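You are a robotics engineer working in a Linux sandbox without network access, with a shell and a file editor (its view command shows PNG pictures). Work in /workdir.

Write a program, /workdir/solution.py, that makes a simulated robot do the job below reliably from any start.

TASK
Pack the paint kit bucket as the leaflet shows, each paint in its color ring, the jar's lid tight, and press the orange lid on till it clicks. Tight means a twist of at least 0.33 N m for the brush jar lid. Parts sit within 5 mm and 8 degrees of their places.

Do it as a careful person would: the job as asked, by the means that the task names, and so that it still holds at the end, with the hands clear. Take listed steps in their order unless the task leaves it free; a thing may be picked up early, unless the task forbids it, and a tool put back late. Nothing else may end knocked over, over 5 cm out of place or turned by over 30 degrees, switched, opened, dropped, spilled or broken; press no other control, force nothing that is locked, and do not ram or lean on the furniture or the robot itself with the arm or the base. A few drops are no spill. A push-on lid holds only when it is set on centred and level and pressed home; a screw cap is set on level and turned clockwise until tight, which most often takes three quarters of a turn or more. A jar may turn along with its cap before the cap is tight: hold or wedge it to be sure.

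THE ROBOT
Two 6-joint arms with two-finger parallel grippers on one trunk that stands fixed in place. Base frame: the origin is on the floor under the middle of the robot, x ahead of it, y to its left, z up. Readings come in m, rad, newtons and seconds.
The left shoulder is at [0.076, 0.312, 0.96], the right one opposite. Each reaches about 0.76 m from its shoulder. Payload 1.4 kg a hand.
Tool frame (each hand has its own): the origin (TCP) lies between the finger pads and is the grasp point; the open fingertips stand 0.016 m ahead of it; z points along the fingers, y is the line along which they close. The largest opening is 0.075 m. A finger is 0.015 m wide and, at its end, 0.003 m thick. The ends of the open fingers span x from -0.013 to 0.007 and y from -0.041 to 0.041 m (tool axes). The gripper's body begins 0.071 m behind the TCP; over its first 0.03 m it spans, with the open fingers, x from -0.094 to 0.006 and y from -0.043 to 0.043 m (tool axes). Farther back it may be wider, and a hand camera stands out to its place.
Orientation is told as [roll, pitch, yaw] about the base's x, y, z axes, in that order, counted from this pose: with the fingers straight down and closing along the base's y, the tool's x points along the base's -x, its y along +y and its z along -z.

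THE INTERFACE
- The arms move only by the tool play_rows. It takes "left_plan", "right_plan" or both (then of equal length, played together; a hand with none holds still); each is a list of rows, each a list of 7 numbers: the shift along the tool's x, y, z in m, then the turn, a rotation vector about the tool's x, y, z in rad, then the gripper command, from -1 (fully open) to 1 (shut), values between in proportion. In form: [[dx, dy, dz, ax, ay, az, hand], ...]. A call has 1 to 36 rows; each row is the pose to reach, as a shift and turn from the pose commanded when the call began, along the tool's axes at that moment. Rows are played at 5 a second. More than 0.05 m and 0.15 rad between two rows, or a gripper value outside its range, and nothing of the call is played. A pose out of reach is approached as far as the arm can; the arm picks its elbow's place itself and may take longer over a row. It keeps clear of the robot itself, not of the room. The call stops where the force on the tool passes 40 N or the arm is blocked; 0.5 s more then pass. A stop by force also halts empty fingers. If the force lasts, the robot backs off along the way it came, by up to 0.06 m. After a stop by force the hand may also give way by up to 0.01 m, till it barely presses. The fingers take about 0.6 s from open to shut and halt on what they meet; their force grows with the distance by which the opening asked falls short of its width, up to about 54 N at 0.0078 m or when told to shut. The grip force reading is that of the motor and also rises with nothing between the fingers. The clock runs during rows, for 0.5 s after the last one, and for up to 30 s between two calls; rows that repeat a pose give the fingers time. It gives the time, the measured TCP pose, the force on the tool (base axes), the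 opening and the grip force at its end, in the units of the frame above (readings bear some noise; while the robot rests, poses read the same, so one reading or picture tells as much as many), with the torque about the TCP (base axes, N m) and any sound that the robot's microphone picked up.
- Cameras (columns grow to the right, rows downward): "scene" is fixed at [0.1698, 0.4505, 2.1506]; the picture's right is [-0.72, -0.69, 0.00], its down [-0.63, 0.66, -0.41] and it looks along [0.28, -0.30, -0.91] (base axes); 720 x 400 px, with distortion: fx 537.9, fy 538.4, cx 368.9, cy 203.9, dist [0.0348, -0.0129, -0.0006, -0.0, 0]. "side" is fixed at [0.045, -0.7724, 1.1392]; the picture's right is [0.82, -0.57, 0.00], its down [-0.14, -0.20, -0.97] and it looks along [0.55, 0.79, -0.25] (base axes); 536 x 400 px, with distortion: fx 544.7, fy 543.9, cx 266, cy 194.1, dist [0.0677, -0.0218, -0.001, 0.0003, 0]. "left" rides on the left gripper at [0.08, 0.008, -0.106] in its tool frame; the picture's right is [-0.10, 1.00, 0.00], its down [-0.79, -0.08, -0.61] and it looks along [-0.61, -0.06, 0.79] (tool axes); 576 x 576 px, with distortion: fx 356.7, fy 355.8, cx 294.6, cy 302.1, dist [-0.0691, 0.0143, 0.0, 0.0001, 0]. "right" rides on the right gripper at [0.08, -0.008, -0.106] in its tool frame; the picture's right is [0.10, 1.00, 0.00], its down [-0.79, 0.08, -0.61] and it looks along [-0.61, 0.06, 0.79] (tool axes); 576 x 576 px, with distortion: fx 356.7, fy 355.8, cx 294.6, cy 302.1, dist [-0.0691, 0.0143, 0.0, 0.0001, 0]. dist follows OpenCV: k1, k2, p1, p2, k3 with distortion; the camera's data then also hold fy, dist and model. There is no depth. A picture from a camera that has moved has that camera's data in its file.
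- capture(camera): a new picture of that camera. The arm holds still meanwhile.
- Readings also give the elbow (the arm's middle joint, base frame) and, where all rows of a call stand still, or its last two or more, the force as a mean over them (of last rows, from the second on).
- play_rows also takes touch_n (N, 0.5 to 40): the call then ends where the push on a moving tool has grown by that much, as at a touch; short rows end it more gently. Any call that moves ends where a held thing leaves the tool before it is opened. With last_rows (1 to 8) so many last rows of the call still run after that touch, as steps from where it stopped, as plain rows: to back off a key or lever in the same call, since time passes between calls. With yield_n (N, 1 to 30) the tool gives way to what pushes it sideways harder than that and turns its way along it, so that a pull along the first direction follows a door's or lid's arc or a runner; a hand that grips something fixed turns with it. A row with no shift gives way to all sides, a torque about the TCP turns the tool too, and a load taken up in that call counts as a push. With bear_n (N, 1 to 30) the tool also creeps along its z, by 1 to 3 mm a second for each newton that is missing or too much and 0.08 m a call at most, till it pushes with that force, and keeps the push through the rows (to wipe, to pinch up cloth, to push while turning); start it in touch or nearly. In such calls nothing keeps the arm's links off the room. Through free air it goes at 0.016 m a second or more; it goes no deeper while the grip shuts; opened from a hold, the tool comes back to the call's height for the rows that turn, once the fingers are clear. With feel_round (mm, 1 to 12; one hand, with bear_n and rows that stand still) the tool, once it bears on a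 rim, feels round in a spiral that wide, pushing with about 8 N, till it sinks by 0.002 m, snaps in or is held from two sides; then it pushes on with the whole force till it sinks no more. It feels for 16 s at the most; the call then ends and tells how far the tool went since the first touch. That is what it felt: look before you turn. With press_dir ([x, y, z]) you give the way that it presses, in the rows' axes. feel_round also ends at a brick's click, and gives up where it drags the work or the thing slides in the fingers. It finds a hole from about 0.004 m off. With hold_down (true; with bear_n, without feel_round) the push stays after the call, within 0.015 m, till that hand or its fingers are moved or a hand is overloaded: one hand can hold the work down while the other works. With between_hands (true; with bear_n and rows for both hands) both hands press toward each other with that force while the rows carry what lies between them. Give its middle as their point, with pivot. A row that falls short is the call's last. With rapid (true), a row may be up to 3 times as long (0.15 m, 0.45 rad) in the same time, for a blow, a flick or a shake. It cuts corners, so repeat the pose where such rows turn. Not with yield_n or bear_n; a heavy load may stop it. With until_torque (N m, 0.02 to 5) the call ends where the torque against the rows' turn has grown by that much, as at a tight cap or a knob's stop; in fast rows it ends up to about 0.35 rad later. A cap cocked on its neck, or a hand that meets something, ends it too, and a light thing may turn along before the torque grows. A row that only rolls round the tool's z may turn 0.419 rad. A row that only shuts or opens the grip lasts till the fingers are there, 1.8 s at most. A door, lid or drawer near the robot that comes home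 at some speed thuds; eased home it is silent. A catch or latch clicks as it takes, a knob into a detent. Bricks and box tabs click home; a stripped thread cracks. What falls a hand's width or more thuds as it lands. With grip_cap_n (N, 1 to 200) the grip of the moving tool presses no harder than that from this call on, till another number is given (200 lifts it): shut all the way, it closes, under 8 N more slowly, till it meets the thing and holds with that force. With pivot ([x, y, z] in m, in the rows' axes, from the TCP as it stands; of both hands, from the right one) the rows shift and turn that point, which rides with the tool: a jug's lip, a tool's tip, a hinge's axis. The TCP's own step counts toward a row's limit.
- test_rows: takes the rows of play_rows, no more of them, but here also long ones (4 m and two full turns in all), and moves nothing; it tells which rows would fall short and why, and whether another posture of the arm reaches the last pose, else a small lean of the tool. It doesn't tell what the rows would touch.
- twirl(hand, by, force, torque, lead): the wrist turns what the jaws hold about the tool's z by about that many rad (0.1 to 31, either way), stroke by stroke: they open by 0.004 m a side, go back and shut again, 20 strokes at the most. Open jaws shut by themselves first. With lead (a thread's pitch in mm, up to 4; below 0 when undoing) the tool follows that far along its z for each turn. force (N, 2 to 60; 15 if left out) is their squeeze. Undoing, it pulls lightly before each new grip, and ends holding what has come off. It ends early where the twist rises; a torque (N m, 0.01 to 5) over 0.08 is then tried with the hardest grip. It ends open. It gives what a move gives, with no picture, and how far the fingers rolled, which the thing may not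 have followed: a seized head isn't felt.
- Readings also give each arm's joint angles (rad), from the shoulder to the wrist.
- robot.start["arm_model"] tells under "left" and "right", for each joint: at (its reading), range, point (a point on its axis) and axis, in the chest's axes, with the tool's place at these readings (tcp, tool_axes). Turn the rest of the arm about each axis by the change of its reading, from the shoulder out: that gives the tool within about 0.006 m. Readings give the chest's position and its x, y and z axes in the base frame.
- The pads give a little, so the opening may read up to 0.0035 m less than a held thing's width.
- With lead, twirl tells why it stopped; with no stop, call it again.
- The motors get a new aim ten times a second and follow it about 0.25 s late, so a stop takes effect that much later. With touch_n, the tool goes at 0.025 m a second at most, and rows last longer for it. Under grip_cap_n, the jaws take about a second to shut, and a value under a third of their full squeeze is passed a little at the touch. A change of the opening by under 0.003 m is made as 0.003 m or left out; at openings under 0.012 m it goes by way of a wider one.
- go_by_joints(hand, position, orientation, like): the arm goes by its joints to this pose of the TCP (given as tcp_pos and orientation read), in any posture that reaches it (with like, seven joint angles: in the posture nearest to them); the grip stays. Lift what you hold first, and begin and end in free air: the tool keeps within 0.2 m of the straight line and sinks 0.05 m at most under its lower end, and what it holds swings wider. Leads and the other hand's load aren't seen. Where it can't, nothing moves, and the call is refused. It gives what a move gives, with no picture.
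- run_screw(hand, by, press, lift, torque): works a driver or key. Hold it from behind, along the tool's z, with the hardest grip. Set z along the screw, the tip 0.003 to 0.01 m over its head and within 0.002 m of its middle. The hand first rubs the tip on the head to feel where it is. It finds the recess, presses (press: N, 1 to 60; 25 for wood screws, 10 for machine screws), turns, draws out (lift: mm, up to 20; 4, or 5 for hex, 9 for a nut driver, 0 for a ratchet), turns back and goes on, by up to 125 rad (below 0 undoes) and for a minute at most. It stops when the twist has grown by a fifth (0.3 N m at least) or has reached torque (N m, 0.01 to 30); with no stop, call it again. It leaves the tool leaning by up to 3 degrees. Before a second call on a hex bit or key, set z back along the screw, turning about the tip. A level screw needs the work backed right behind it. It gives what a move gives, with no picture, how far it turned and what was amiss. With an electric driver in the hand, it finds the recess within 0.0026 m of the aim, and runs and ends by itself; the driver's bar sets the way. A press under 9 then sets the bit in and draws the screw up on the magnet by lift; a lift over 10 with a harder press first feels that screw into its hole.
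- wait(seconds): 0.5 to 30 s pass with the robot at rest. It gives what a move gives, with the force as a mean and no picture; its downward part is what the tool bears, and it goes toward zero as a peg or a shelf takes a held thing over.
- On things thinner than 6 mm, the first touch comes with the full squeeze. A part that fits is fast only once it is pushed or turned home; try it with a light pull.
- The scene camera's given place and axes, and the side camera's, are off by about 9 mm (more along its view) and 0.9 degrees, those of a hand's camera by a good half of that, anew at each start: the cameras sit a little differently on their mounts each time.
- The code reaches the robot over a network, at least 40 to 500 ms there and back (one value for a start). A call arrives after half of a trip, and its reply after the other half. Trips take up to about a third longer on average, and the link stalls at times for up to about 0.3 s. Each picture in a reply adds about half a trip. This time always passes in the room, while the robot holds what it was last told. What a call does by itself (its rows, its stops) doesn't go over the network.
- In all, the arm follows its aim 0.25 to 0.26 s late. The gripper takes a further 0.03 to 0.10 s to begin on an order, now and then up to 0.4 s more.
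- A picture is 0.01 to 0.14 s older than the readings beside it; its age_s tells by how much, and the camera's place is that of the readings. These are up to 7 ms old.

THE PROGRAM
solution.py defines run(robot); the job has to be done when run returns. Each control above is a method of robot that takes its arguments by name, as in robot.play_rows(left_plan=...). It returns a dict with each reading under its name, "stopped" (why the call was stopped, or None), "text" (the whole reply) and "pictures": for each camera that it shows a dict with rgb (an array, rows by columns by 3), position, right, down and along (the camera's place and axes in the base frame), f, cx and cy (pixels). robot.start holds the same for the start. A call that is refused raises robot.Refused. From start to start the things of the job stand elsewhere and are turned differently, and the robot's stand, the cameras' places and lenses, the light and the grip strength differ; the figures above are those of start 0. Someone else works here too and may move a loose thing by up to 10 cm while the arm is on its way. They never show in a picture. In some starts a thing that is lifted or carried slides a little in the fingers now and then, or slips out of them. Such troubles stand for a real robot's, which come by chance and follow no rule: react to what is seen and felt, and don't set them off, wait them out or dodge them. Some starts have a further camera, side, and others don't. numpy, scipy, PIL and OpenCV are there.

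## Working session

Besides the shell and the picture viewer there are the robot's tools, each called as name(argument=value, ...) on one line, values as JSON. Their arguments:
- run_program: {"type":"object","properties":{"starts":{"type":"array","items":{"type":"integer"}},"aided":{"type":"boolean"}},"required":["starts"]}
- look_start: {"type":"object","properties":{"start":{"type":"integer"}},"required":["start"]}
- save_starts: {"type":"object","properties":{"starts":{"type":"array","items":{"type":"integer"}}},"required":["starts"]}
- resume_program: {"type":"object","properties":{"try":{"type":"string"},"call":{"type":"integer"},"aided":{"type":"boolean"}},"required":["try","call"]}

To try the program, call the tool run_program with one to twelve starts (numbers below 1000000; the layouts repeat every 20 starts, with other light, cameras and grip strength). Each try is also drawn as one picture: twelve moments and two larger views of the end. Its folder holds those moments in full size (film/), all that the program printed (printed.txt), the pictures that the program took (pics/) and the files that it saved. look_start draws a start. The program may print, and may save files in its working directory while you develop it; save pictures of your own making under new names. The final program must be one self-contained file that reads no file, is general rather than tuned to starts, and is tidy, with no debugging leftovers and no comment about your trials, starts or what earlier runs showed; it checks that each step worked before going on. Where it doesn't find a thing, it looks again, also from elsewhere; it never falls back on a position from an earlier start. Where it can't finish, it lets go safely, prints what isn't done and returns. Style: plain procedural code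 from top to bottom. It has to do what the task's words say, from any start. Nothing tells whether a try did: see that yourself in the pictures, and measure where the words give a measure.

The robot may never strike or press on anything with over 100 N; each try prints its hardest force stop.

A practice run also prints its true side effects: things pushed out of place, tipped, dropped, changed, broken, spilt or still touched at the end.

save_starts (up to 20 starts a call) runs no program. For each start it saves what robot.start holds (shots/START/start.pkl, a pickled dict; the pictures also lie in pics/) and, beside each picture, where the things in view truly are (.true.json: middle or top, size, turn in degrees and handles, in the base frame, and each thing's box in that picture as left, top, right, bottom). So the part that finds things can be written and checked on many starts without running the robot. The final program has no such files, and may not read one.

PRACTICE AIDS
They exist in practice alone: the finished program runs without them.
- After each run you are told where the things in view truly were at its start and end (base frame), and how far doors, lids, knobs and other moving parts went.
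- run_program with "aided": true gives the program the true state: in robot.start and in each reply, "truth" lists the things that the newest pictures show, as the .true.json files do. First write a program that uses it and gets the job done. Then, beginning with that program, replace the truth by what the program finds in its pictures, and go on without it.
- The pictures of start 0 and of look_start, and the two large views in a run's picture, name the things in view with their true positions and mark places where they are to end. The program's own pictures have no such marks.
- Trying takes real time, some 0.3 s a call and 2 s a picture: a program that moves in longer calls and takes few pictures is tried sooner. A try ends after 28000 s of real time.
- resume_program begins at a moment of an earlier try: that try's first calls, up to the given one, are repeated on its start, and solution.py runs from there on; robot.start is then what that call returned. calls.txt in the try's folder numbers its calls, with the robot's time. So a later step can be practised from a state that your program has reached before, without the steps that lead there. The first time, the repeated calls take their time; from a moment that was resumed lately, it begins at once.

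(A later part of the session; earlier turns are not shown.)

```bash
cd /workdir; cat src/d_sight.py
```

```text
# ---------------------------------------------------------------- pictures

FINGER = np.array([(-42.5, 1.3, -31.1), (-16.5, -0.2, -0.9), (-4.2, -0.1, 13.4), (5.8, 0, 13.7),
                   (7.3, 2.2, 13.3), (8, 6.6, -15), (8.7, 20.8, -50.9)]) * MM
FINGER_ROOT = np.array([(-66, 2, -57), (8.7, 24, -58), (8.7, 26, -72), (8.7, 2, -72), (-66, 2, -72)]) * MM


def camera_frame(picture):
    return frame(picture["position"], turn(rotvec(np.c_[picture["right"], picture["down"], picture["along"]])))


def project(pic, C, P):
    """Pixels of points P for the picture's lens standing at C."""
    Q = ((P - C[:3, 3]) @ C[:3, :3]).astype(P.dtype)
    z = np.maximum(Q[..., 2], 1e-3)
    x, y = Q[..., 0] / z, Q[..., 1] / z
    k1, k2, p1, p2 = pic.dist[:4].tolist()
    r = np.minimum(x * x + y * y, 2.0)
    g = 1 + k1 * r + k2 * r * r
    return np.stack([x * g + 2 * p1 * x * y + p2 * (r + 2 * x * x),
                     y * g + 2 * p2 * x * y + p1 * (r + 2 * y * y)], -1) * np.diag(pic.K)[:2] + pic.K[:2, 2]


def rays(pic, C, uv):
    xy = cv2.undistortPoints(uv.reshape(-1, 1, 2), pic.K, pic.dist)[:, 0]
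    return unit(np.c_[xy, np.ones(len(xy))]) @ C[:3, :3].T


def sample(image, uv):
    flat = np.asarray(uv, np.float32).reshape(len(uv), -1, 2)
    return cv2.remap(image, flat, None, cv2.INTER_LINEAR, borderMode=cv2.BORDER_REPLICATE).reshape(uv.shape[:-1] + image.shape[2:])


def tone(rgb):
    """Log brightness and two log colour ratios: steps in them do not depend on exposure or colour cast."""
    g = np.log(np.asarray(rgb, np.float32) + 10)
    return np.stack([0.7 * g.mean(-1), g[..., 0] - g[..., 1], (g[..., 0] + g[..., 1]) / 2 - g[..., 2]], -1)


def on_fingers(P, opening):
    """Points given for one finger, with y from its pad outward, placed on both."""
    return [(P + Y * opening / 2) * [1, side, 1] for side in (1, -1)]


def prepare(w, camera, picture):
    """A picture made ready for matching, with the hand's own gripper masked out."""
    image = cv2.GaussianBlur(picture["rgb"].astype(np.float32), (0, 0), 0.6)
    pic = Record(camera=camera, image=image, tones={}, dist=np.array(picture.get("dist", np.zeros(5)), float),
                 K=np.array([[picture["f"], 0, picture["cx"]], [0, picture.get("fy", picture["f"]), picture["cy"]], [0, 0, 1]]))
    clear = np.zeros(image.shape[:2], np.uint8)
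    clear[1:-1, 1:-1] = 1
    if camera in HANDS:
        arm = w.arms[camera]
        if arm.mount_support < 0.85 and arm.opening > 0.07:
            find_mount(arm, pic)
        body = np.array([(x, y, z) for x in (-90, 10) for y in (-62, 62) for z in (-70, -100)]) * MM
        for part in (*on_fingers(np.r_[FINGER, FINGER_ROOT], arm.opening), body):
            cv2.fillConvexPoly(clear, cv2.convexHull(project(pic, arm.mount, part).round().astype(np.int32)), 0)
    pic.clear = cv2.erode(clear, np.ones((7, 7), np.uint8)).astype(np.float32)
    pic.C = camera_node(w, camera, w.x)[0]
    return pic


def find_mount(arm, pic):
    """Finds where a hand's camera truly sits from the outline of the open fingers."""
    corners = [between(a, b, 2 * n)[::2] for a, b, n in zip(FINGER, FINGER[1:], (10, 8, 4, 1, 8, 16))]
    tangent = np.concatenate([np.tile(b - a, (len(c), 1)) for a, b, c in zip(FINGER, FINGER[1:], corners)])
    P, D = np.concatenate(on_fingers(np.concatenate(corners), arm.opening)), np.r_[tangent, tangent * [-1, 1, -1]]
    along = unit(project(pic, arm.given_mount, P + 1e-3 * D) - project(pic, arm.given_mount, P))
    n, grey = np.c_[along[:, 1], -along[:, 0]], pic.image.mean(-1)
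    shifts = np.mgrid[-18:19:1.5, -12:13:1.5, -18:19:1.5].reshape(3, -1).T * MM
    uv = project(pic, arm.given_mount, P - shifts[:, None])
    rise = np.clip(np.log((sample(grey, uv + 3 * n) + 10) / (sample(grey, uv - 3 * n) + 10)), -0.2, 0.5)
    d = np.r_[shifts[rise.mean(1).argmax()], 0, 0, 0]
    prior = np.diag(1 / np.square([0.006] * 3 + [0.004] * 3))
    for width in (5, 3, 2, 2):
        uv, s = project(pic, nudged(arm.given_mount, d), P), np.arange(-width - 1, width + 1.1, 0.5)
        line = sample(grey, uv[:, None] + s[:, None] * n[:, None])
        slope = line[:, 2:] - line[:, :-2]
        offset = s[1:-1][slope.argmax(1)]
        weight = np.clip((slope.max(1) - 2) / 4, 0, 1) / (1 + (2 * offset / width) ** 2)
        J = np.stack([((project(pic, nudged(arm.given_mount, d + e), P) - uv) * n).sum(1) / 1e-5 for e in np.eye(6) * 1e-5], 1)
        d = d + np.linalg.solve((J.T * weight) @ J + prior, (J.T * weight) @ offset - prior @ d)
    if weight.mean() > arm.mount_support:
        arm.mount, arm.mount_support = nudged(arm.given_mount, d), weight.mean()


def camera_node(w, camera, x):
    T, G = node_of(w, camera, x)
    return (T @ w.arms[camera].mount if camera in HANDS else T), G


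def visible_edges(pic, C, things, among, count=None):
    """Edge points of things that should show among the others, each with the step in tone expected across it."""
    eye, found = C[:3, 3], []
    for thing in things:
        pitch = np.clip(norm(thing.T[:3, 3] - eye) / pic.K[0, 0] * 3, 3 * MM, 5 * MM) * (1 + 5 * thing.high[1])
        local, tangent = edges_of(thing, eye, pitch)
        P = apply(thing.T, local)
        uv = project(pic, C, P)
        k = np.flatnonzero(((P - eye) @ C[:3, 2] > 0.03) & (sample(pic.clear, uv) > 0.99))
        along = unit(project(pic, C, P[k] + 1e-4 * tangent[k] @ thing.T[:3, :3].T) - uv[k])
        found.append((np.full(len(k), [t.name for t in among].index(thing.name)), local[k], P[k], uv[k], along[:, ::-1] * [-1, 1]))
    who, local, P, uv, n = (np.concatenate(column) for column in zip(*found))
    k, step, owner = np.zeros(0, int), np.zeros((0, 3)), np.zeros((2, 0))
    if len(who):
        hits = cast(among, eye, rays(pic, C, np.r_[uv + 0.8 * n, uv - 0.8 * n]))
        depth, colour, owner = (a.reshape(2, len(who), *a.shape[1:]) for a in hits)
        step, beyond = tone(colour[0]) - tone(colour[1]), depth - norm(P - eye)
        k = np.flatnonzero((beyond.min(0) > -0.012) & (np.abs(beyond).min(0) < 0.012) & (owner == who).any(0) & (norm(step) > 0.06))
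    if count and len(k) > count:
        k = k[np.linspace(0, len(k) - 1, count).astype(int)]
    names = np.array([t.name for t in among])
    return Record(who=names[who[k]], local=local[k], P=P[k], n=n[k], step=step[k], backed=owner.min(0)[k] >= 0)


def likeness(pic, C, P, edges, width):
    """For each set of places P (sets, points, 3) of the edge points, how well the picture agrees, up to 1."""
    if width not in pic.tones:
        pic.tones[width] = tone(cv2.GaussianBlur(pic.image, (0, 0), 0.4 * width))
    uv, n, step = project(pic, C, P.astype(np.float32)), edges.n, edges.step.astype(np.float32)
    seen = sample(pic.tones[width], uv + width * n) - sample(pic.tones[width], uv - width * n)
    like = 2 * np.einsum("spc,pc->sp", seen, step) / (np.einsum("spc,spc->sp", seen, seen) + (step ** 2).sum(-1) + 0.02)
    return (like * sample(pic.clear, uv)).mean(1)


def best_twist(w, pic, C, edges, spread):
    """The small motion of some edge points, drawn from a covariance of twists, that suits the picture best."""
    values, vectors = np.linalg.eigh(spread)
    root, P = vectors * np.sqrt(np.maximum(values, 0)), edges.P
    stray = max(norm(project(pic, C, P + t[:3] + np.cross(t[3:], P)) - project(pic, C, P)).mean() for t in root.T)
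    best, scale = np.zeros(6), 1.2
    while stray * scale > 1.5:
        draws = np.r_[[best], best + scale * w.random.normal(size=(1500 if stray * scale > 6 else 300, 6))]
        twists = draws @ root.T
        moved = apply(frame(twists[:, :3], np.eye(3) + np.cross(np.eye(3), twists[:, None, 3:])), P)
        width = 8 if stray * scale > 20 else 4 if stray * scale > 6 else 2
        best = draws[(likeness(pic, C, moved, edges, width) - 0.002 * (draws ** 2).sum(1)).argmax()]
        scale *= 0.4
    return root @ best


def find_edges(pic, uv, n, step, width):
    """For each point the offset along n of the edge most like the expected one, and how sure that is."""
    s = np.arange(-width - 2, width + 2.1)
    line = uv[:, None] + s[:, None] * n[:, None]
    rgb = sum(sample(pic.image, line + k * n[:, None, ::-1] * [-1, 1]) for k in (-1.5, 0, 1.5)) / 3
    tones = tone(rgb)
    seen, raw = tones[:, 2:] - tones[:, :-2], norm(rgb[:, 2:] - rgb[:, :-2])
    size = norm(seen)
    like = (seen * unit(step)[:, None]).sum(-1) / np.maximum(size, 1e-6)
    peak = np.pad((raw[:, 1:-1] >= raw[:, :-2]) & (raw[:, 1:-1] > raw[:, 2:]), ((0, 0), (1, 1)))
    wanted = np.clip(0.3 * norm(step), 0.04, 0.25)[:, None]
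    score = peak * np.clip((like - 0.3) / 0.6, 0, 1) * size ** 2 / (size ** 2 + wanted ** 2) * (sample(pic.clear, line[:, 1:-1]) > 0.99)
    i = np.clip((score * np.exp(-0.5 * (s[1:-1] / (0.8 * width)) ** 2)).argmax(1), 1, raw.shape[1] - 2)
    k = np.arange(len(uv))
    a, b, c = raw[k, i - 1], raw[k, i], raw[k, i + 1]
    return s[1:-1][i] + np.clip(0.5 * (a - c) / np.minimum(a - 2 * b + c, -1e-6), -0.5, 0.5), score[k, i]


def rough_fit(w, pic):
    """A first guess of the unknowns: the camera is lined up with the scene, then each unsure thing by itself."""
    x, things = w.x.copy(), known(w)
    C, view = camera_node(w, pic.camera, x)
    standing = [t for t in things if t.parent not in HANDS]
    edges = visible_edges(pic, C, standing, things, 250)
    if len(edges.who) > 20:
        G = np.mean([w.things[name].G for name in edges.who], 0) - view
        spread = G @ w.P @ G.T
        x += w.P @ G.T @ np.linalg.solve(spread + 1e-10 * np.eye(6), best_twist(w, pic, C, edges, spread))
    for thing in things:
        own = w.P[np.ix_(thing.slot, thing.slot)]
        if np.trace(own[:3, :3]) > (1.5 * MM) ** 2:
            refresh(w, x)
            C, G = camera_node(w, pic.camera, x)[0], thing.G[:, thing.slot]
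            edges = visible_edges(pic, C, [thing], things, 80)
            if len(edges.who) > 12:
                x[thing.slot] += np.linalg.solve(G, best_twist(w, pic, C, edges, G @ own @ G.T))
    return x


def fit(w, pic):
    """Updates the filter from a picture. Returns the share of each thing's edges that was found, and their number."""
    x, things, widths = rough_fit(w, pic), known(w), (6, 4, 3, 2, 2) if pic.camera in HANDS else (3, 2, 2)
    for i, width in enumerate(widths):
        refresh(w, x)
        C, view = camera_node(w, pic.camera, x)
        if i % 2 == 0:
            edges = visible_edges(pic, C, things, things)
        H, pull, support = np.zeros_like(w.P), np.zeros(len(x)), {}
        for name in np.unique(edges.who):
            k, thing = edges.who == name, w.things[name]
            P, n = apply(thing.T, edges.local[k]), edges.n[k]
            uv = project(pic, C, P)
            offset, sure = find_edges(pic, uv, n, edges.step[k], width)
            weight = sure / (1 + (offset / (0.4 * width)) ** 2)
            found = (sure > 0.3) & (np.abs(offset) < 0.6 * width)
            count = np.where(found | edges.backed[k], 1, 0.2).sum()
            support[name] = found.sum() / count, round(count)
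            weight *= np.clip((support[name][0] - 0.25) / 0.2, 0, 1) / (1 + weight.sum() / 60)
            g = np.stack([((project(pic, C, P + e) - uv) * n).sum(1) / 1e-5 for e in np.eye(3) * 1e-5], 1)
            J, G = np.c_[g, np.cross(P, g)] / 0.8, thing.G - view
            H += G.T @ ((J.T * weight) @ J) @ G
            pull += G.T @ ((J.T * weight) @ offset) / 0.8
        after = np.linalg.solve(np.eye(len(x)) + w.P @ H, w.P)
        x = w.x + after @ (pull + H @ (x - w.x))
    w.x, w.P, pic.C = x, (after + after.T) / 2, camera_node(w, pic.camera, x)[0]
    refresh(w, x)
    return support


def take_picture(w, camera):
    return prepare(w, camera, w.robot.capture(camera=camera)["pictures"][camera])


def leeway(thing):
    """How a thing is apt to shift, per unit of shift: in the fingers, in its seat or on the mat."""
    if thing.parent in HANDS:
        return np.array([1, 0.1, 1, 3, 20, 3])
    return np.array([1, 1, 1, 12, 12, 12]) if thing.parent else ON_MAT


def matched(support, names):
    """The share of these things' edges that was found."""
    shares, counts = np.array([support[name] for name in names if name in support] + [(0, 1)]).T
    return np.average(shares, weights=counts)


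def look(w, camera):
    """Takes a picture and learns from it. What fits badly is given more freedom in a second go."""
    if camera in HANDS:
        loosen(w, w.arms[camera].slots[2], 0.25 * SHAKE)
    for thing in known(w):
        loosen(w, thing.slot, leeway(thing) * (0.7 if thing.parent in HANDS else 0.1) * MM)
    pic, before = take_picture(w, camera), (w.x.copy(), w.P.copy())
    pic.support = fit(w, pic)
    poor = [name for name, (share, count) in pic.support.items() if share < 0.4 and count > 15 and name != "mat"]
    if poor:
        first = w.x, w.P, pic.C
        w.x, w.P = before
        for name in poor:
            loosen(w, w.things[name].slot, leeway(w.things[name]) * 5 * MM)
        if camera in HANDS and matched(pic.support, w.things) < 0.45:
            loosen(w, w.arms[camera].slots[2], 3 * SHAKE)
        refresh(w, w.x)
        second = fit(w, pic)
        if any(matched(second, [name]) > 0.5 for name in poor) and matched(second, w.things) > matched(pic.support, w.things):
            pic.support = second
        else:
            w.x, w.P, pic.C = first
            refresh(w, w.x)
    return pic


# ---------------------------------------------------------------- searching for things

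TURNS = {"mat": 2, "lid": 2, "tray": 2, "bucket": 2, "caddy": 1, "brush 1": 1, "brush 2": 1}


def symmetry(name):
    """In how many turns about its upright axis a thing looks the same; 24 stands for round."""
    return TURNS.get(name, 24)


def grey_of(w, pic, C):
    """The tone that the grey mat has in this picture."""
    mat = w.things["mat"]
    P = np.mgrid[-0.18:0.18:0.01, -0.43:0.43:0.01, 0:1].reshape(3, -1).T
    P = apply(mat.T, P) if mat.known else P + [0.58, 0, 0]
    uv = project(pic, C, P[room(known(w, ["mat"]), P) > 0.01])
    uv = uv[sample(pic.clear, uv) > 0.99]
    return np.median(tone(sample(pic.image, uv) if len(uv) > 50 else pic.image.reshape(-1, 3)), 0)


def patches(pic, C, thing, others=()):
    """Points on and closely round a thing, with the tones that they should have with the thing and without it."""
    uv = project(pic, C, apply(thing.T, thing.skin))
    low, high = np.clip([uv.min(0), uv.max(0)], 0, pic.clear.shape[::-1])
    rim = 0.1 * (high - low).min() + 1
    pitch = np.sqrt(np.prod(high - low + 2 * rim) / (400 if others else 110))
    uv = np.stack(np.meshgrid(*[np.arange(a - rim, b + rim, pitch) for a, b in zip(low, high)]), -1).reshape(-1, 2)
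    D = rays(pic, C, uv)
    depth, colour, _ = cast([thing], C[:3, 3], D)
    behind, backdrop, _ = cast(others, C[:3, 3], D)
    own = depth < behind
    glossy = [np.hypot(colour, gloss * (colour.max(1, keepdims=True) > 70)) for gloss in (0, 60, 100)]
    return Record(P=C[:3, 3] + D * np.where(own, depth, -C[2, 3] / np.minimum(D[:, 2], -0.05))[:, None], own=own,
                  present=tone(np.where(own[:, None], glossy, backdrop)) - tone(GREY), absent=tone([backdrop]) - tone(GREY))


def presence(pic, C, P, patch, grey):
    """For each set of places P (sets, points, 3) of the patches, how much better the colours fit with the thing: -1 to 1."""
    uv = project(pic, C, P.astype(np.float32))
    seen, clear = tone(sample(pic.image, uv)) - grey, sample(pic.clear, uv)
    weight = np.where(patch.own, 1, 0.3)
    without, within = ((((seen - model[:, None]) ** 2 @ [0.5, 1, 1]).min(0) * clear + 0.01) @ weight
                       for model in (patch.absent, patch.present))
    return (without - within) / (without + within)


def vacant(w, name, P, need=0.01):
    """Whether no other thing stands on the points P of the mat."""
    return room(known(w, ["mat", *family(w, name)]), P * [1, 1, 0] + 6 * MM * Z) > need


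def search(w, pic, name, centre, radius, rest=np.eye(4)):
    """The pose on the mat, within a radius (x, y) of a centre, in which a thing suits the picture best, and how well."""
    probe, C = Record(**vars(w.things[name])), pic.C
    size = norm(np.ptp(apply(rest, probe.skin), axis=0)[:2]) / 2
    pixel = norm(np.r_[centre, 0] - C[:3, 3]) / pic.K[0, 0]
    pitch = 4 * MM if size < 0.06 else 6 * MM if size < 0.2 else 10 * MM
    width = max(1.5, round(0.8 * pitch / pixel))
    period = 2 * np.pi / (symmetry(name) if rest[2, 2] > 0.9 else 1)
    yaws = np.arange(0, period, 2 * pitch / size) if period > 1 else [0.0]
    tiles = np.ceil(2 * np.array(radius) / (min(60 * pixel, 0.2) * (1 if size < 0.045 else 3)))
    anchors = [c + (np.arange(m) + 0.5 - m / 2) * 2 * r / m for c, r, m in zip(centre, radius, tiles)]
    shifts = np.stack(np.meshgrid(*[np.arange(-r, r, pitch) for r in radius / tiles], [0]), -1).reshape(-1, 3)
    others, grey, found = known(w, family(w, name)), grey_of(w, pic, C), []
    for anchor in np.stack(np.meshgrid(*anchors, [0]), -1).reshape(-1, 3):
        free = shifts[vacant(w, name, anchor + shifts)]
        for yaw in yaws if len(free) else ():
            probe.T = frame(anchor) @ spin(Z, yaw) @ rest
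            edges = visible_edges(pic, C, [probe], [probe], 40 if size < 0.06 else 70)
            if len(edges.who) > 12:
                like = likeness(pic, C, edges.P + free[:, None], edges, width)
                k, patch = np.argsort(-like)[:40], patches(pic, C, probe)
                like = like[k] + presence(pic, C, patch.P + free[k, None], patch, grey) * (name != "mat")
                rival = np.where(norm(free[k] - free[k[like.argmax()]]) > 0.02, like, -9).argmax()
                found += [(like[i], frame(free[k[i]]) @ probe.T) for i in {like.argmax(), rival}]
    best = -9, None
    for _, probe.T in sorted(found, key=lambda f: -f[0])[:10]:
        edges = visible_edges(pic, C, [probe], [probe, *others], 120)
        if len(edges.who) > 12:
            G = follow((np.eye(4), np.zeros((6, 6))), probe.T, np.arange(6), np.zeros(6))[1] * [1, 1, 0, 0, 0, 1 / size] * pitch
            twist = best_twist(w, pic, C, edges, G @ G.T)
            probe.T = nudged(probe.T, np.r_[twist[:3] + np.cross(twist[3:], probe.T[:3, 3]), twist[3:]])
            in_view = sample(pic.clear, project(pic, C, apply(probe.T, probe.skin))).mean()
            best = max(best, (min(1, in_view / 0.7) * agreement(pic, C, probe, others, grey), probe.T), key=lambda f: f[0])
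    return best


def agreement(pic, C, thing, others, grey):
    """How well a thing's edges and colours show in a picture: near 0 if it isn't there, over 1 if it plainly is."""
    edges, patch = visible_edges(pic, C, [thing], [thing, *others], 150), patches(pic, C, thing, others)
    if len(edges.who) < 12:
        return 0.0
    offset, sure = find_edges(pic, project(pic, C, edges.P), edges.n, edges.step, 2)
    share = (sure / (1 + (offset / 1.5) ** 4)).mean()
    return 2 * share if thing.name in ("mat", "bucket") else share + presence(pic, C, patch.P[None], patch, grey)[0]
```

```bash
cd /workdir; cat src/e_move.py src/f_plan.py
```

```text
# ---------------------------------------------------------------- moving the arms

def heed(w, reply):
    """Takes in the readings of a reply."""
    w.reply = reply
    for hand, arm in w.arms.items():
        q = solve(arm, tool_reading(reply, hand), np.array(reply[hand + "_joint angles"])[JOINTS])[0][0]
        keep, shake = np.exp(-norm(q - arm.q) / 0.6), arm.slots[2]
        w.x[shake] *= keep
        w.P[shake, :] *= keep
        w.P[:, shake] *= keep
        loosen(w, shake, SHAKE * np.sqrt(1 - keep ** 2))
        arm.way = np.clip(arm.way + (q - arm.q) / 0.003, -1, 1)
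        arm.q, arm.opening = q, reply[hand + "_opening"]
    refresh(w, w.x)


def rows_for(arm, aims):
    steps = inv(chain(arm, arm.aim)[0]) @ chain(arm, np.array(aims))[0]
    return np.c_[steps[:, :3, 3], rotvec(steps), np.full(len(steps), arm.grip)].tolist()


def play(w, arm, aims, **options):
    """Plays joint aims as rows. Returns whether all of them were played."""
    reply = w.robot.play_rows(**{arm.name + "_plan": rows_for(arm, aims)}, **options)
    heed(w, reply)
    whole = not reply["stopped"] and "out of reach" not in reply["text"]
    arm.aim, arm.strain = (aims[-1], arm.strain) if whole else (arm.q + arm.side * PLAY, np.zeros(6))
    if "now the measured one" in reply["text"]:
        arm.aim, arm.side, arm.strain = arm.q, np.zeros(6), np.zeros(6)
    return whole


def strain_for(arm, q, push):
    """How far the aim has to lie beyond the soft joints for the tool to push down with this force."""
    T, points, axes = chain(arm, q)
    return np.cross(axes, T[:3, 3] - points) @ (-push * Z) / STIFFNESS


def travel(w, arm, path, pace=1.0, rest=2, push=0.0):
    """Goes through a list of joint readings. The aim runs ahead of each joint by the play that friction gives it."""
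    corners, q, moved = [arm.aim], arm.q, 0
    for target in path:
        step = np.where(np.abs(target - q) > 7e-4, target - q, 0)
        side, strain = np.where(step != 0, np.sign(step), arm.side), strain_for(arm, target, push)
        corners.append(corners[-1] + (side - arm.side) * PLAY)
        corners.append(corners[-1] + step + strain - arm.strain)
        q, arm.side, arm.strain, moved = q + step, side, strain, moved + np.abs(step)
    line = np.concatenate([[corners[0]], *[between(a, b, 8) for a, b in zip(corners, corners[1:])]])
    T = chain(arm, line)[0]
    strides = gap(T[:-1], T[1:])
    effort = np.maximum(norm(strides[:, :3]) / 0.04, norm(strides[:, 3:]) / 0.12)
    slack = np.arange(len(effort)) // 8 % 2 == 0
    clock = np.r_[0, np.cumsum(effort / np.where(slack, 1, pace) + 1e-9)]
    ticks = np.r_[between(0, clock[-1] - min(0.35, 0.3 * clock[-1]), int(np.ceil(clock[-1]))), [clock[-1]] * rest, clock[-1]]
    aims = np.stack([np.interp(ticks, clock, column) for column in line.T], 1)
    whole = all(play(w, arm, aims[k:k + 36]) for k in range(0, len(aims), 36))
    if whole:
        arm.way = np.where(moved > 0.03, arm.side, arm.way)
        refresh(w, w.x)
    return whole


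def ease(w, arm):
    """Lets the aim sink back to where the arm is, so that it neither bears nor presses."""
    arm.side, arm.strain = np.zeros((2, 6))
    play(w, arm, between(arm.aim, arm.q, 1 + int(np.abs(arm.aim - arm.q).sum() / 0.06)))


def set_fingers(w, arm, opening):
    arm.grip = float(np.clip(1 - opening / 0.0375, -1, 1))
    play(w, arm, [arm.aim] * 3)


def miss_of(arm, T, point):
    """The shift of a point of the tool, and the turn, that are missing to the pose T."""
    return np.r_[apply(T, point) - apply(arm.T, point), rotvec(T @ inv(arm.T))]


def home_in(w, arm, T, point=np.zeros(3), within=MM, tries=4, pace=0.4):
    """Brings the tool to a nearby pose by the readings, caring most for one of its points. Returns the miss there."""
    for _ in range(tries):
        miss = miss_of(arm, T, point)
        if norm(miss * [1, 1, 0.5, 0.05, 0.05, 0.05]) < within:
            break
        if norm(miss * [1, 1, 1, 0.2, 0.2, 0.2]) > 0.01:
            target, margin = (a[0] for a in reach(w, arm, T, arm.q))
            if margin < 0:
                break
        else:
            _, points, axes = chain(arm, arm.q)
            lever = apply(chain(arm, arm.q)[0], point) - points
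            J = np.c_[np.cross(axes, lever), 0.08 * axes]
            target = arm.q + np.linalg.solve(J @ J.T + 0.02 ** 2 * np.eye(6), J @ (miss * [1, 1, 1, 0.08, 0.08, 0.08]))
        turning = np.where(np.abs(target - arm.q) > 7e-4, np.sign(target - arm.q) - arm.way, 0)
        travel(w, arm, [target - turning * w.x[arm.joint_slot[12:]]], pace)
    return miss_of(arm, T, point)


# ---------------------------------------------------------------- keeping clear

def gripper(arm, opening):
    """Points on the hand in its tool frame, each with the room that it needs."""
    ribs = np.array([[(6.5, 0, 15), (7.5, 0, -15), (8, 2, -50), (8, 3, -70)],
                     [(6.5, 2.5, 15), (8, 7, -15), (8.5, 21, -50), (8.5, 24, -70)],
                     [(-6, 0, 15), (-29, 0, -15), (-59, 2, -50), (-66, 3, -70)],
                     [(-6, 2.5, 15), (-29, 4, -15), (-59, 10, -50), (-66, 20, -70)]]) * MM
    faces = np.concatenate(between(ribs[:2], ribs[2:], 4)[:3])
    finger = np.concatenate([between(a, b, n) for lines, n in ((ribs, 11), (faces, 3)) for line in lines for a, b in zip(line, line[1:])]
                            + [ribs[:, 0]])
    corners = np.array([(6, 45, -71), (-94, 45, -71), (-94, -45, -71), (6, -45, -71), (6, 45, -71)]) * MM
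    body = np.concatenate([between(a, b, 14) for a, b in zip(corners, corners[1:])] + [between(corners[0], corners[2], 6)])
    balls = np.r_[between((-44 * MM, 0, -0.08), (-44 * MM, 0, -0.26), 6), between((0, 0, -0.14), arm.given_mount[:3, 3], 5)]
    P = np.concatenate([*on_fingers(finger, opening), body, balls])
    needs = np.r_[np.where(P[:-11, 2] > 8 * MM, -4, 0), [38] * 6, [8] * 4, 18] * MM
    return P, needs


def clearance(arm, T, opening, things, load=None, far=0.012):
    """The least room that the hand, with the points of a load, has among things at each of the poses T, up to far."""
    P, needs = gripper(arm, opening)
    if load is not None:
        P, needs = np.r_[P, load], np.r_[needs, np.zeros(len(load))]
    P = apply(T, P)
    standing, bulky = [t for t in things if t.name != "mat"], needs > 0
    space = np.empty(P.shape[:-1])
    space[..., bulky], space[..., ~bulky] = room(standing, P[..., bulky, :], 0.065), room(standing, P[..., ~bulky, :], far)
    return ((np.minimum(space, P[..., 2]) if len(standing) < len(things) else space) - needs).min(-1, initial=far)


def tip_point(w, arm):
    """The point of the tool that matters most: the foot of what it holds, else the grasp point."""
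    return apply(inv(arm.T), w.things[arm.holds].T[:3, 3]) if arm.holds else np.zeros(3)


def column(w, arm, T, lifts, near):
    """Joint readings for the pose T raised by each lift, leaning forward no more than the arm needs; None where it can't."""
    pivot = apply(T, tip_point(w, arm))
    across = np.cross(unit(np.r_[pivot[:2] - arm.points[0, :2], 0]), Z)
    leans = frame(pivot) @ spin(across, np.arange(0, 42, 3) * DEG) @ frame(-pivot) @ T
    q, margin = reach(w, arm, np.stack([raised(leans, dz) for dz in lifts]), near)
    good = margin.reshape(len(lifts), -1) > 0.05
    return [row[fine.argmax()] if fine.any() else None for row, fine in zip(q.reshape(len(lifts), -1, 6), good)]


def go_over(w, arm, T):
    """Takes the tool up, across and down to the pose T, as low as is safe. Returns whether it got there."""
    goal = column(w, arm, T, [0], None)[0]
    if goal is None:
        return False
    things = known(w, family(w, arm.name))
    load = apply(inv(arm.T) @ w.things[arm.holds].T, w.things[arm.holds].skin[::3]) if arm.holds else None
    heights = np.arange(min(arm.T[2, 3], T[2, 3]), 0.34, 0.02)
    up = column(w, arm, arm.T, np.maximum(heights - arm.T[2, 3], 0), arm.q)
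    down = column(w, arm, T, np.maximum(heights - T[2, 3], 0), goal)
    ways = [k for k in range(len(heights)) if up[k] is not None and down[k] is not None]
    if not ways:
        return False
    opening = arm.opening if arm.holds else max(arm.opening, 0.0375 * (1 - arm.grip))
    rooms = [clearance(arm, true_tool(w, arm, between(up[k], down[k], 24)), opening, things, load, 0.025).min() for k in ways]
    top = ways[np.argmax(np.array(rooms) - 1e-5 * np.arange(len(ways)))]
    pace = 0.7 if arm.holds else 1.0
    rising = [up[k] for k in ways if k <= top and heights[k] > arm.T[2, 3] + 5 * MM]
    sinking = [down[k] for k in ways[::-1] if k < top and heights[k] > T[2, 3] + 5 * MM] + [goal]
    if rising and not travel(w, arm, rising, pace, rest=0):
        return False
    if heights[top] < T[2, 3] + 5 * MM:
        return travel(w, arm, [goal], pace)
    return travel(w, arm, [down[top]], pace, rest=0) and travel(w, arm, sinking, 0.6 * pace)


def pointing(position, bearing, lean):
    """The tool's pose at a position, its fingers leaning from straight down toward a bearing."""
    return frame(position) @ spin(Z, bearing) @ spin(-Y, lean) @ DOWN


def park(w, arm):
    """Takes an arm out of the way, to its own side."""
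    side = np.sign(arm.points[0, 1])
    T = pointing(np.r_[arm.points[0, :2] + [0.21, 0.19 * side], 0.25], 0.5 * side, 0)
    if norm(arm.T[:3, 3] - T[:3, 3]) > 0.07:
        go_over(w, arm, T)
# ---------------------------------------------------------------- choosing grasps and spots

PAD = np.array([-2, 0, 5]) * MM
LEANS = np.array([-45, -30, -20, -10, 0, 8, 15, 22, 30, 37, 45, 52, 60]) * DEG
AWKWARD = 0.5 * np.abs(LEANS - 5 * DEG) + 2 * np.maximum(np.abs(LEANS) - 30 * DEG, 0)
GRIPS = dict(  # the point between the pads, the bearing and sideways slant of the fingers, and the width there
    paint=[((0, 0, 74), 0, 0, 26)], varnish=[((0, 0, 74), 0, 0, 31)], jar=[((0, 0, 70), 0, 0, 38.8)],
    cap=[((0, 0, 13), 0, 0, 45)], closed=[((0, 0, 76), 0, 0, 45)], dauber=[((0, 0, 28), 0, 0, 14)],
    brush=[((x, -8, z), yaw, slant, 16) for yaw in (90, -90)
           for x, z, slant in ((0, 12, 0), (2, 13.6, 20), (-2, 13.6, -20), (3.5, 14.6, 28), (-3.5, 14.6, -28))],
    caddy=[((0, y, 74), yaw, 0, 10.2) for y in (0, -15, 15) for yaw in (90, -90)],
    tray=[((0, 0, 24), yaw, 0, width) for yaw, width in ((90, 9.2), (-90, 9.2), (0, 56))],
    lid=[((0, y, 30), yaw, 0, 14) for y in (0, -15, 15) for yaw in (90, -90)],
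    bucket=[((x, y, 122), 0, 0, 2.8) for x in (0, -20, 20) for y in (-108.4, 108.4)]
    + [((-78, 0, 122), yaw, 0, 2.8) for yaw in (90, -90)])


def grasps_of(w, name):
    """Each way to hold a thing: the tool's pose in the thing's frame, the width there, and what speaks against it."""
    grasps, widths, against = [], [], []
    kind = "paint" if name in PAINTS else "closed" if name == w.things["cap"].parent else name.split()[0]
    for point, yaw, slant, width in GRIPS[kind]:
        grasps.append(frame(np.multiply(point, MM)) @ spin(Y, slant * DEG) @ pointing(np.zeros(3), yaw * DEG, LEANS) @ frame(-PAD))
        widths.append(np.full(len(LEANS), width * MM))
        against.append((name != "bucket") * abs(point[1]) / 100 + abs(slant) / 40 + AWKWARD)
    return np.concatenate(grasps), np.concatenate(widths), np.concatenate(against)


def alike(name, T):
    """The poses that come to the same as T for a thing: all turns of it if it is round."""
    return T @ spin(Z, np.arange(0, 1 if name in TURNS else 360, 15) * DEG)


def posed(w, name, T):
    """A copy of a thing at another pose."""
    return Record(**{**vars(w.things[name]), "T": T})


def merits(w, arm, T, opening, things, lift, target=()):
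    """How good tool poses T are, there and on the way up by lift: -1 if out of reach, the room lacking if too tight."""
    shape, T = T.shape[:-2], T.reshape(-1, 4, 4)
    opening, merit = np.broadcast_to(opening, shape).ravel(), np.full(len(T), -1.0)
    k = np.flatnonzero((T[:, 2, 2] < -0.3) & (norm(apply(T, [(-0.044, 0, -0.24)])[:, 0, :2] - arm.points[0, :2]) < 0.56))
    margin = np.zeros(len(T))
    for dz in (0, lift):
        if len(k):
            found = reach(w, arm, raised(T[k], dz))[1]
            margin[k] = np.minimum(margin[k], found) if dz else found
            k = k[margin[k] > 0.07]
    standing = [t for t in things if t.name != "mat"]
    for width in np.unique(opening[k]):
        m = k[opening[k] == width]
        space = np.min([clearance(arm, raised(T[m], dz), width, standing) for dz in (0, 0.015, 0.04)], 0)
        least = np.minimum(space, clearance(arm, T[m], width, [w.things["mat"], *target]))
        merit[m] = np.where(least > 0, 1.5 * np.sqrt(np.clip(space / 0.012, 0, 1)) + 0.8 * np.minimum(margin[m] / 0.2, 1), least)
    return merit.reshape(shape)


def sighted(arm, merit, T, spot, things):
    """The merits of tool poses T, lessened where other things hide a spot from the hand's camera."""
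    eyes = apply(T[merit > 0], [arm.given_mount[:3, 3]])
    lines = eyes + (spot - eyes) * np.linspace(0, 0.88, 24)[:, None]
    merit[merit > 0] *= np.where(room(things, lines, 0.005).min(1) > 0, 1, 0.4)
    return merit


def wide(width):
    return np.minimum(width + 0.018, 0.075)


def holds_on(w, name, T, things):
    """For each hand the grasps that it can take on a thing at T, with their merits and the tool's poses."""
    grasps, widths, against = grasps_of(w, name)
    tools, holds = alike(name, T)[None] @ grasps[:, None], []
    for arm in w.arms.values():
        merit = merits(w, arm, tools, wide(widths)[:, None], things, 0.03, [posed(w, name, T)])
        merit = sighted(arm, merit, tools, apply(T, w.things[name].high * [0, 0, 0.7]), things)
        best, k = (merit - 1e-3 * norm(rotvec(tools @ DOWN))).argmax(1), np.flatnonzero(merit.max(1) > 0)
        if len(k):
            holds.append(Record(arm=arm, merit=merit.max(1)[k], tools=tools[k, best[k]], grasps=grasps[k], widths=widths[k],
                                against=against[k]))
    return holds


def holds_now(w, name, things):
    """The same for a thing where it is; if it is in a hand, just that grasp."""
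    thing = w.things[name]
    if thing.parent not in HANDS:
        return holds_on(w, name, thing.T, things)
    arm = w.arms[thing.parent]
    return [Record(arm=arm, merit=np.array([2.0]), tools=arm.T[None], grasps=(inv(thing.T) @ arm.T)[None],
                   widths=np.array([arm.width]), against=np.zeros(1))]


def leaving(w, arm, name, seat, things, grasps, widths):
    """For each grasp its best merit at a seat, and the thing's pose, turn and drop for that."""
    turns, drops = alike(name, np.eye(4)), np.linspace(0, seat.drop, 3 if seat.drop else 1)
    poses = np.concatenate([raised(seat_pose(w, seat) @ turns, dz) for dz in drops])
    merit = np.concatenate([merits(w, arm, part[None] @ grasps[:, None], widths[:, None] + 0.007, things, seat.entry - dz + 0.008)
                            for part, dz in zip(np.split(poses, len(drops)), drops)], 1)
    poised = raised(seat_pose(w, seat), seat.entry + 5 * MM)
    merit = sighted(arm, merit, (poised @ np.tile(turns, (len(drops), 1, 1)))[None] @ grasps[:, None], poised[:3, 3], things)
    merit = np.where(merit > 0, merit * (1 - 6 * np.repeat(drops, len(turns))), merit)
    best = (merit - 1e-4 * norm(rotvec(poses[None] @ grasps[:, None] @ DOWN))).argmax(1)
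    return merit.max(1), turns[best % len(turns)], drops[best // len(turns)]


def seat_on(parent, local, entry=0.0, drop=0.0, hands=HANDS):
    """A place for a thing: entry is how far above it the thing begins to go in, drop how far it may be let fall."""
    return Record(parent=parent, local=local, entry=entry, drop=drop, hands=hands)


def seat_pose(w, seat):
    return node_of(w, seat.parent, w.x)[0] @ seat.local


def plan_carry(w, name, holds, seat, things):
    """The best of these holds to take a thing to a seat, or None."""
    best = None
    for hold in (hold for hold in holds if hold.arm.name in seat.hands):
        there = leaving(w, hold.arm, name, seat, things, hold.grasps, hold.widths)[0]
        total = np.where(there > 0, 2 + np.minimum(there, hold.merit) + 0.3 * (there + hold.merit) - hold.against, 0)
        i = total.argmax()
        if total[i] > (best.merit if best else 0):
            best = Record(arm=hold.arm, tool=hold.tools[i], width=hold.widths[i], opening=wide(hold.widths[i]), merit=total[i])
    return best
```

```bash
cd /workdir; cat src/g_find.py src/h_carry.py
```

```text
# ---------------------------------------------------------------- finding things

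LARGE = ["lid", "caddy", "tray", "bucket"]
PLAIN = 0.6


def locate(w, names, pics, centre=None, radius=None):
    """Searches pictures for things, on the whole mat or round a centre. The plainest finds are taken first."""
    if centre is None:
        mat = w.things["mat"]
        centre, radius = mat.T[:2, 3], np.abs(mat.T[:2, :2]) @ mat.high[:2]

    def best(name):
        return max((search(w, pic, name, centre, radius) for pic in pics), key=lambda find: find[0])

    finds, taken = {name: best(name) for name in names}, []
    for _ in range(3 * len(names)):
        name = max(finds, key=lambda n: finds[n][0], default=None)
        if name is None or finds[name][0] < PLAIN:
            break
        T = finds.pop(name)[1]
        if vacant(w, name, T[:3, 3], 0.005):
            turns = T @ spin(Z, np.arange(symmetry(name)) * 2 * np.pi / symmetry(name))
            put(w, name, None, turns[norm(rotvec(turns @ inv(w.things[name].T))).argmin()], 5 * ON_MAT)
            taken.append(name)
        else:
            finds[name] = best(name)
    return taken


def make_way(w, arm):
    for other in w.arms.values():
        if other is not arm:
            park(w, other)


def view_from(w, arm, spot):
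    """Takes a picture from high up, with a spot of the table near its middle."""
    toward = spot[:2] - arm.points[0, :2]
    out = np.clip(norm(toward) - 0.08, 0.25, 0.42)
    stand, lean = arm.points[0, :2] + unit(toward) * out, np.clip(1.8 * (norm(toward) - out), 12 * DEG, 35 * DEG)
    make_way(w, arm)
    go_over(w, arm, pointing(np.r_[stand, 0.235], np.arctan2(*toward[::-1]), lean))
    if arm.opening < 0.07:
        set_fingers(w, arm, 0.075)
    return look(w, arm.name)


def views(w, arms):
    """Pictures of each arm's half of the mat."""
    mat = w.things["mat"].T[:3, 3]
    for arm in arms:
        for y in (0.33, 0.07):
            yield view_from(w, arm, mat + [-0.05, y * np.sign(arm.points[0, 1]), 0])


def find_mat(w, pic):
    """Finds the mat in the picture from above, trying other heights of the table if need be."""
    found = []
    for rise in (0, -0.04, 0.04, -0.08, 0.08):
        trial = Record(**{**vars(pic), "C": raised(pic.C, -rise)})
        found.append((*search(w, trial, "mat", (0.58, 0), (0.15, 0.15)), rise))
        if found[-1][0] > 0.2:
            break
    _, T, rise = max(found, key=lambda find: find[0])
    if T is None:
        raise RuntimeError("the mat was not found")
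    w.level += rise
    put(w, "mat", None, T, 20 * ON_MAT * [1, 1, 0, 0, 0, 0.2])
    pic.C = raised(pic.C, -rise)


def unknown(w):
    return [name for name, thing in w.things.items() if not thing.known]


def survey(w):
    """Finds the large things from above, and then all the rest from the hands."""
    for hand, arm in w.arms.items():
        prepare(w, hand, w.robot.start["pictures"][hand])
        park(w, arm)
    above = take_picture(w, "scene")
    find_mat(w, above)
    locate(w, LARGE, [above])
    for thing in known(w):
        loosen(w, thing.slot, 0.02 * ON_MAT * [1, 1, 0, 0, 0, 0.1])
    fit(w, above)
    pics = list(views(w, w.arms.values()))
    locate(w, [name for name in unknown(w) if name in LARGE], pics)
    locate(w, unknown(w), pics)
    for name in unknown(w):
        hunt(w, name)


def shows(pic, names, share=0.4):
    """Whether a good share of these things' edges were where they should be in a picture."""
    return matched(pic.support, names) > share and sum(pic.support.get(name, (0, 0))[1] for name in names) >= 10


def observe(w, arm):
    """Looks with a hand's camera, and notes what is no longer where it stood."""
    pic = look(w, arm.name)
    for thing in known(w, ["mat"]):
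        if shows(pic, [thing.name], 0.55):
            thing.doubted = False
        elif thing.parent is None and pic.support.get(thing.name, (0, 0))[1] > 25 and not shows(pic, [thing.name], 0.25):
            thing.doubted |= agreement(pic, pic.C, thing, known(w, [thing.name]), grey_of(w, pic, pic.C)) < 0.25
    return pic


def hunt(w, name):
    """Looks for a lost thing from one place after another."""
    thing = w.things[name]
    arms = sorted((a for a in w.arms.values() if not a.holds), key=lambda a: norm(a.points[0] - thing.T[:3, 3]))
    if thing.known:
        pic = view_from(w, arms[0], thing.T[:3, 3])
        if shows(pic, family(w, name), 0.5) or locate(w, [name], [pic], thing.T[:2, 3], np.array([0.12, 0.12])):
            thing.doubted = False
            look(w, arms[0].name)
            return
    for pic in views(w, arms):
        if locate(w, [name], [pic]):
            return
    for arm in arms:
        park(w, arm)
    if not locate(w, [name], [look(w, "scene")]):
        raise RuntimeError(f"the {name} was not found")


def settle_doubts(w):
    for thing in known(w):
        if thing.doubted:
            hunt(w, thing.name)
# ---------------------------------------------------------------- taking and setting down

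IN_HAND = np.array([1.5, 0.3, 1.5, 8, 25, 8])
PECKS = np.array([(0, 0, 0), (0, 0, 0), (3, 0, 0), (-3, 0, 0), (0, 3, 0), (0, -3, 0)]) * MM


def lifted(w, arm, T, heights, pace=0.5):
    """Takes the tool straight through the pose T raised by each height."""
    path = [q for q in column(w, arm, T, heights, arm.q) if q is not None]
    return bool(path) and travel(w, arm, path, pace)


def let_go(w, arm, parent, spread):
    """Opens the fingers a little; what they held now rides on the parent."""
    name, arm.holds = arm.holds, None
    ease(w, arm)
    if name:
        put(w, name, parent, w.things[name].T, spread)
    set_fingers(w, arm, arm.width + 0.007)


def approach(w, name, plan):
    """Brings the open fingers round a thing, by a look from above it and one from close by. Returns whether they are there."""
    arm, thing = plan.arm, w.things[name]
    start = thing.T
    grasp = inv(start) @ plan.tool
    others = known(w, ["mat", *family(w, name)])
    space = min(clearance(arm, plan.tool, plan.opening, others), 8 * MM)
    make_way(w, arm)
    arm.grip = 1 - plan.opening / 0.0375
    if not go_over(w, arm, raised(plan.tool, 0.05)):
        return False
    if not shows(observe(w, arm), family(w, name)):
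        thing.doubted = True
        return False
    if norm(thing.T[:3, 3] - start[:3, 3]) > 0.015 or clearance(arm, thing.T @ grasp, plan.opening, others) < space - 2 * MM:
        return False
    home_in(w, arm, raised(thing.T @ grasp, 0.035), within=2.5 * MM)
    lifted(w, arm, thing.T @ grasp, [0.015, 0])
    for _ in range(3):
        if not shows(observe(w, arm), family(w, name), 0.3) or norm(thing.T[:3, 3] - start[:3, 3]) > 0.02:
            lifted(w, arm, arm.T, [0.025, 0.05])
            thing.doubted = True
            return False
        if norm(miss_of(arm, thing.T @ grasp, PAD)[:3]) < 2 * MM:
            break
        if norm(home_in(w, arm, thing.T @ grasp, PAD, 1.2 * MM)[:3]) < 1.5 * MM:
            break
    return True


def clasp(w, plan):
    """Shuts the fingers. Unless they stop at the planned width, they open again and withdraw."""
    set_fingers(w, plan.arm, 0)
    if max(plan.width - 0.008, MM) < plan.arm.opening < plan.width + 0.003:
        plan.arm.width, plan.arm.shut = plan.width, plan.arm.opening
        return True
    set_fingers(w, plan.arm, plan.opening)
    lifted(w, plan.arm, plan.arm.T, [0.025, 0.05])
    return False


def take(w, name, plan):
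    """Grips a thing. Returns whether the fingers hold it."""
    arm, thing = plan.arm, w.things[name]
    grasp = inv(thing.T) @ plan.tool
    if not approach(w, name, plan):
        return False
    held = inv(arm.T) @ thing.T
    if not clasp(w, plan):
        loosen(w, thing.slot, 0.005 * ON_MAT)
        return False
    put(w, name, arm.name, arm.T @ clamped(held, grasp), IN_HAND)
    arm.holds = name
    return True


def clamped(held, grasp):
    """A thing's pose in the tool frame once the pads have centred it and squared it up."""
    pinched = apply(grasp, PAD)
    across = held[:3, :3] @ grasp[:3, 1]
    R = turn(np.cross(across, Y)) @ held[:3, :3]
    return frame(apply(held, pinched) * [1, 0, 1] - R @ pinched, R)


def still_held(arm):
    return arm.opening > max(arm.shut - 0.003, MM)


def goal_of(w, arm, seat, height):
    """The tool's pose that brings the held thing to a height over its seat."""
    return raised(seat_pose(w, seat), height) @ inv(w.things[arm.holds].T) @ arm.T


def short_of(w, arm, seat, height):
    return miss_of(arm, goal_of(w, arm, seat, height), tip_point(w, arm))


def all_clear(w, arm, seat):
    """Looks, and tells whether the thing is still held and all round its seat is as it was."""
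    observe(w, arm)
    spot = seat_pose(w, seat)[:3, 3]
    return still_held(arm) and not any(t.doubted and norm(t.T[:3, 3] - spot) < 0.3 for t in known(w))


def line_up(w, arm, seat, height, within):
    """Brings the held thing to a height over its seat, by sight. Returns whether all was clear."""
    for _ in range(4):
        if not all_clear(w, arm, seat):
            return False
        if norm(short_of(w, arm, seat, height) * [1, 1, 0.3, 0.03, 0.03, 0.03]) < within:
            break
        home_in(w, arm, goal_of(w, arm, seat, height), tip_point(w, arm), 0.6 * within)
    return True


def height_over(w, arm, seat):
    return -short_of(w, arm, seat, 0)[2]


def feel_in(w, arm):
    """Bears down lightly with the held thing and feels round for the opening."""
    ease(w, arm)
    play(w, arm, [arm.aim] * 3, bear_n=8, feel_round=6, press_dir=(-arm.T[2, :3]).tolist())
    ease(w, arm)


def lower(w, arm, seat, aside, feel):
    """Lowers the held thing, a little aside, feeling first whether it goes into its seat. Returns whether it did."""
    probe = max(seat.entry - 0.014, seat.drop - 2 * MM)
    lifted(w, arm, frame(aside) @ goal_of(w, arm, seat, 0), [seat.entry + 5 * MM, probe], 0.3)
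    if seat.entry and height_over(w, arm, seat) > (seat.entry + probe) / 2:
        if feel:
            feel_in(w, arm)
        if not feel or height_over(w, arm, seat) > seat.entry - 5 * MM:
            return False
    for _ in range(2):
        left = height_over(w, arm, seat) - seat.drop
        if left > 1.5 * MM:
            lifted(w, arm, arm.T, -between(0, min(left + MM, 0.06), 1 + int(left / 0.02)), 0.3)
    return height_over(w, arm, seat) < seat.drop + 0.012


def peck(w, arm, seat):
    """Tries the held thing on its seat until it goes in, learning from each touch. Returns whether it did."""
    for k, aside in enumerate(PECKS):
        if not line_up(w, arm, seat, seat.entry + 5 * MM, 1.2 * MM if seat.entry else 3.5 * MM):
            break
        if lower(w, arm, seat, aside, k > 0):
            return True
        ease(w, arm)
        if abs(height_over(w, arm, seat) - seat.entry) < 5 * MM:
            touches(w, arm.holds, seat.parent, seat.local[2, 3] + seat.entry)
        lifted(w, arm, arm.T, [seat.entry + 5 * MM - height_over(w, arm, seat)])
    return False


def bring_in(w, arm, seat):
    """Takes the held thing into a seat without letting go. Returns the seat as it was used, or None if it failed."""
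    thing = w.things[arm.holds]
    things = known(w, family(w, thing.name))
    merit, turned, drop = leaving(w, arm, thing.name, seat, things, (inv(thing.T) @ arm.T)[None], np.array([arm.width]))
    seat = seat_on(seat.parent, seat.local @ turned[0], seat.entry, drop[0])
    shaft = apply(raised(seat_pose(w, seat), np.arange(0, 0.14, 0.02)), thing.skin[::4])
    near = [apply(t.T, t.skin)[:, 2].max() for t in things if room([t], shaft).min() < 0.02]
    over, poised = max(near, default=0) - seat_pose(w, seat)[2, 3] + 0.025, seat.entry + 5 * MM
    make_way(w, arm)
    if merit[0] < -4 * MM or not go_over(w, arm, goal_of(w, arm, seat, over)) or not all_clear(w, arm, seat):
        return None
    home_in(w, arm, goal_of(w, arm, seat, over - 0.008), tip_point(w, arm), 2.5 * MM)
    lifted(w, arm, goal_of(w, arm, seat, 0), np.linspace(over - 0.008, poised, 2 + int((over - poised) / 0.03))[1:])
    if peck(w, arm, seat):
        return seat
    ease(w, arm)
    lifted(w, arm, arm.T, np.linspace(0, over - poised, 4)[1:])
    return None


def set_down(w, arm, seat):
    """Puts the held thing in a seat and lets go. Returns whether it is seen to stand there."""
    thing, seat = w.things[arm.holds], bring_in(w, arm, seat)
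    if seat is None:
        return False
    rest = seat_pose(w, seat) if seat.parent else frame(thing.T[:3, 3] * [1, 1, 0]) @ spin(Z, yaw_of(thing.T))
    let_go(w, arm, seat.parent, ON_MAT)
    put(w, thing.name, seat.parent, rest, 2 * leeway(Record(parent=seat.parent)))
    lifted(w, arm, arm.T, [0.02, 0.045])
    return shows(observe(w, arm), family(w, thing.name))


def free_spots(w, name, things, hand):
    """Poses on the mat with room for a thing, the roomiest and handiest first."""
    mat, skin = w.things["mat"], w.things[name].skin
    grid = np.mgrid[mat.low[0]:mat.high[0]:0.006, mat.low[1]:mat.high[1]:0.012, 0:1].reshape(3, -1).T
    turns = spin(Z, np.array([0, -np.pi / 2, np.pi / 2] if name.startswith("brush") else [0.0]))
    T = (frame(apply(mat.T, grid) * [1, 1, 0])[:, None] @ turns).reshape(-1, 4, 4)
    far = norm(T[:, :2, 3] - w.arms[hand].points[0, :2])
    T, far = T[far < 0.56], far[far < 0.56]
    P = apply(T, skin[::1 + len(skin) // 40])
    space = room([t for t in things if t.name != "mat"], P).min(1)
    inner = apply(inv(mat.T), 0.7 * P + 0.3 * T[:, None, :3, 3])
    good = (space > 7 * MM) & vacant(w, name, T[:, :3, 3]) & (np.abs(inner[..., :2]) < mat.high[:2]).all((1, 2))
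    spots = []
    for spot in T[good][np.argsort((np.maximum(far, 0.4) - 8 * np.minimum(space, 0.025))[good])]:
        if all(norm(spot[:3, 3] - other[:3, 3]) > 0.05 or norm(spot[:3, 0] - other[:3, 0]) > 1 for other in spots):
            spots.append(spot)
    return spots


def stopover(w, name, seat, now, then):
    """A free spot that a thing can be brought to among the things now, and later be taken from to its seat."""
    holds = holds_now(w, name, now)
    best, best_merit = None, 0
    for hand in HANDS:
        for spot in free_spots(w, name, now + then, hand)[:6]:
            first = plan_carry(w, name, holds, seat_on(None, spot), now)
            onward = plan_carry(w, name, holds_on(w, name, spot, then), seat, then) if first or best_merit < 1 else None
            merit = onward and (first.merit + onward.merit if first else 0.1 * onward.merit)
            if merit and merit > best_merit:
                best, best_merit = seat_on(None, spot), merit
    if best is None:
        raise RuntimeError(f"no way was found to bring the {name} to its place")
    return best


def seated(w, name, seat):
    """Whether a thing is known to sit in a seat."""
    thing = w.things[name]
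    off = gap(alike(name, seat_pose(w, seat)), thing.T) * [1, 1, 1, 1, 1, name in TURNS]
    return thing.parent == seat.parent and not thing.doubted and norm(off[0, :3]) < 4.5 * MM and norm(off[:, 3:]).min() < 6.5 * DEG


def carry(w, name, choose_seat):
    """Brings a thing to the seat that choose_seat gives, by way of a free spot where no hand can do it in one go."""
    for _ in range(8):
        settle_doubts(w)
        things, goal = known(w, family(w, name)), choose_seat(w, name)
        if seated(w, name, goal):
            return
        holds = holds_now(w, name, things)
        seat, plan = goal, plan_carry(w, name, holds, goal, things)
        if not plan:
            seat = stopover(w, name, goal, things, things)
            plan = plan_carry(w, name, holds, seat, things)
        if not plan:
            break
        if (plan.arm.holds or take(w, name, plan)) and set_down(w, plan.arm, seat) and seat is goal:
            return
    raise RuntimeError(f"the {name} could not be brought to its place")
```

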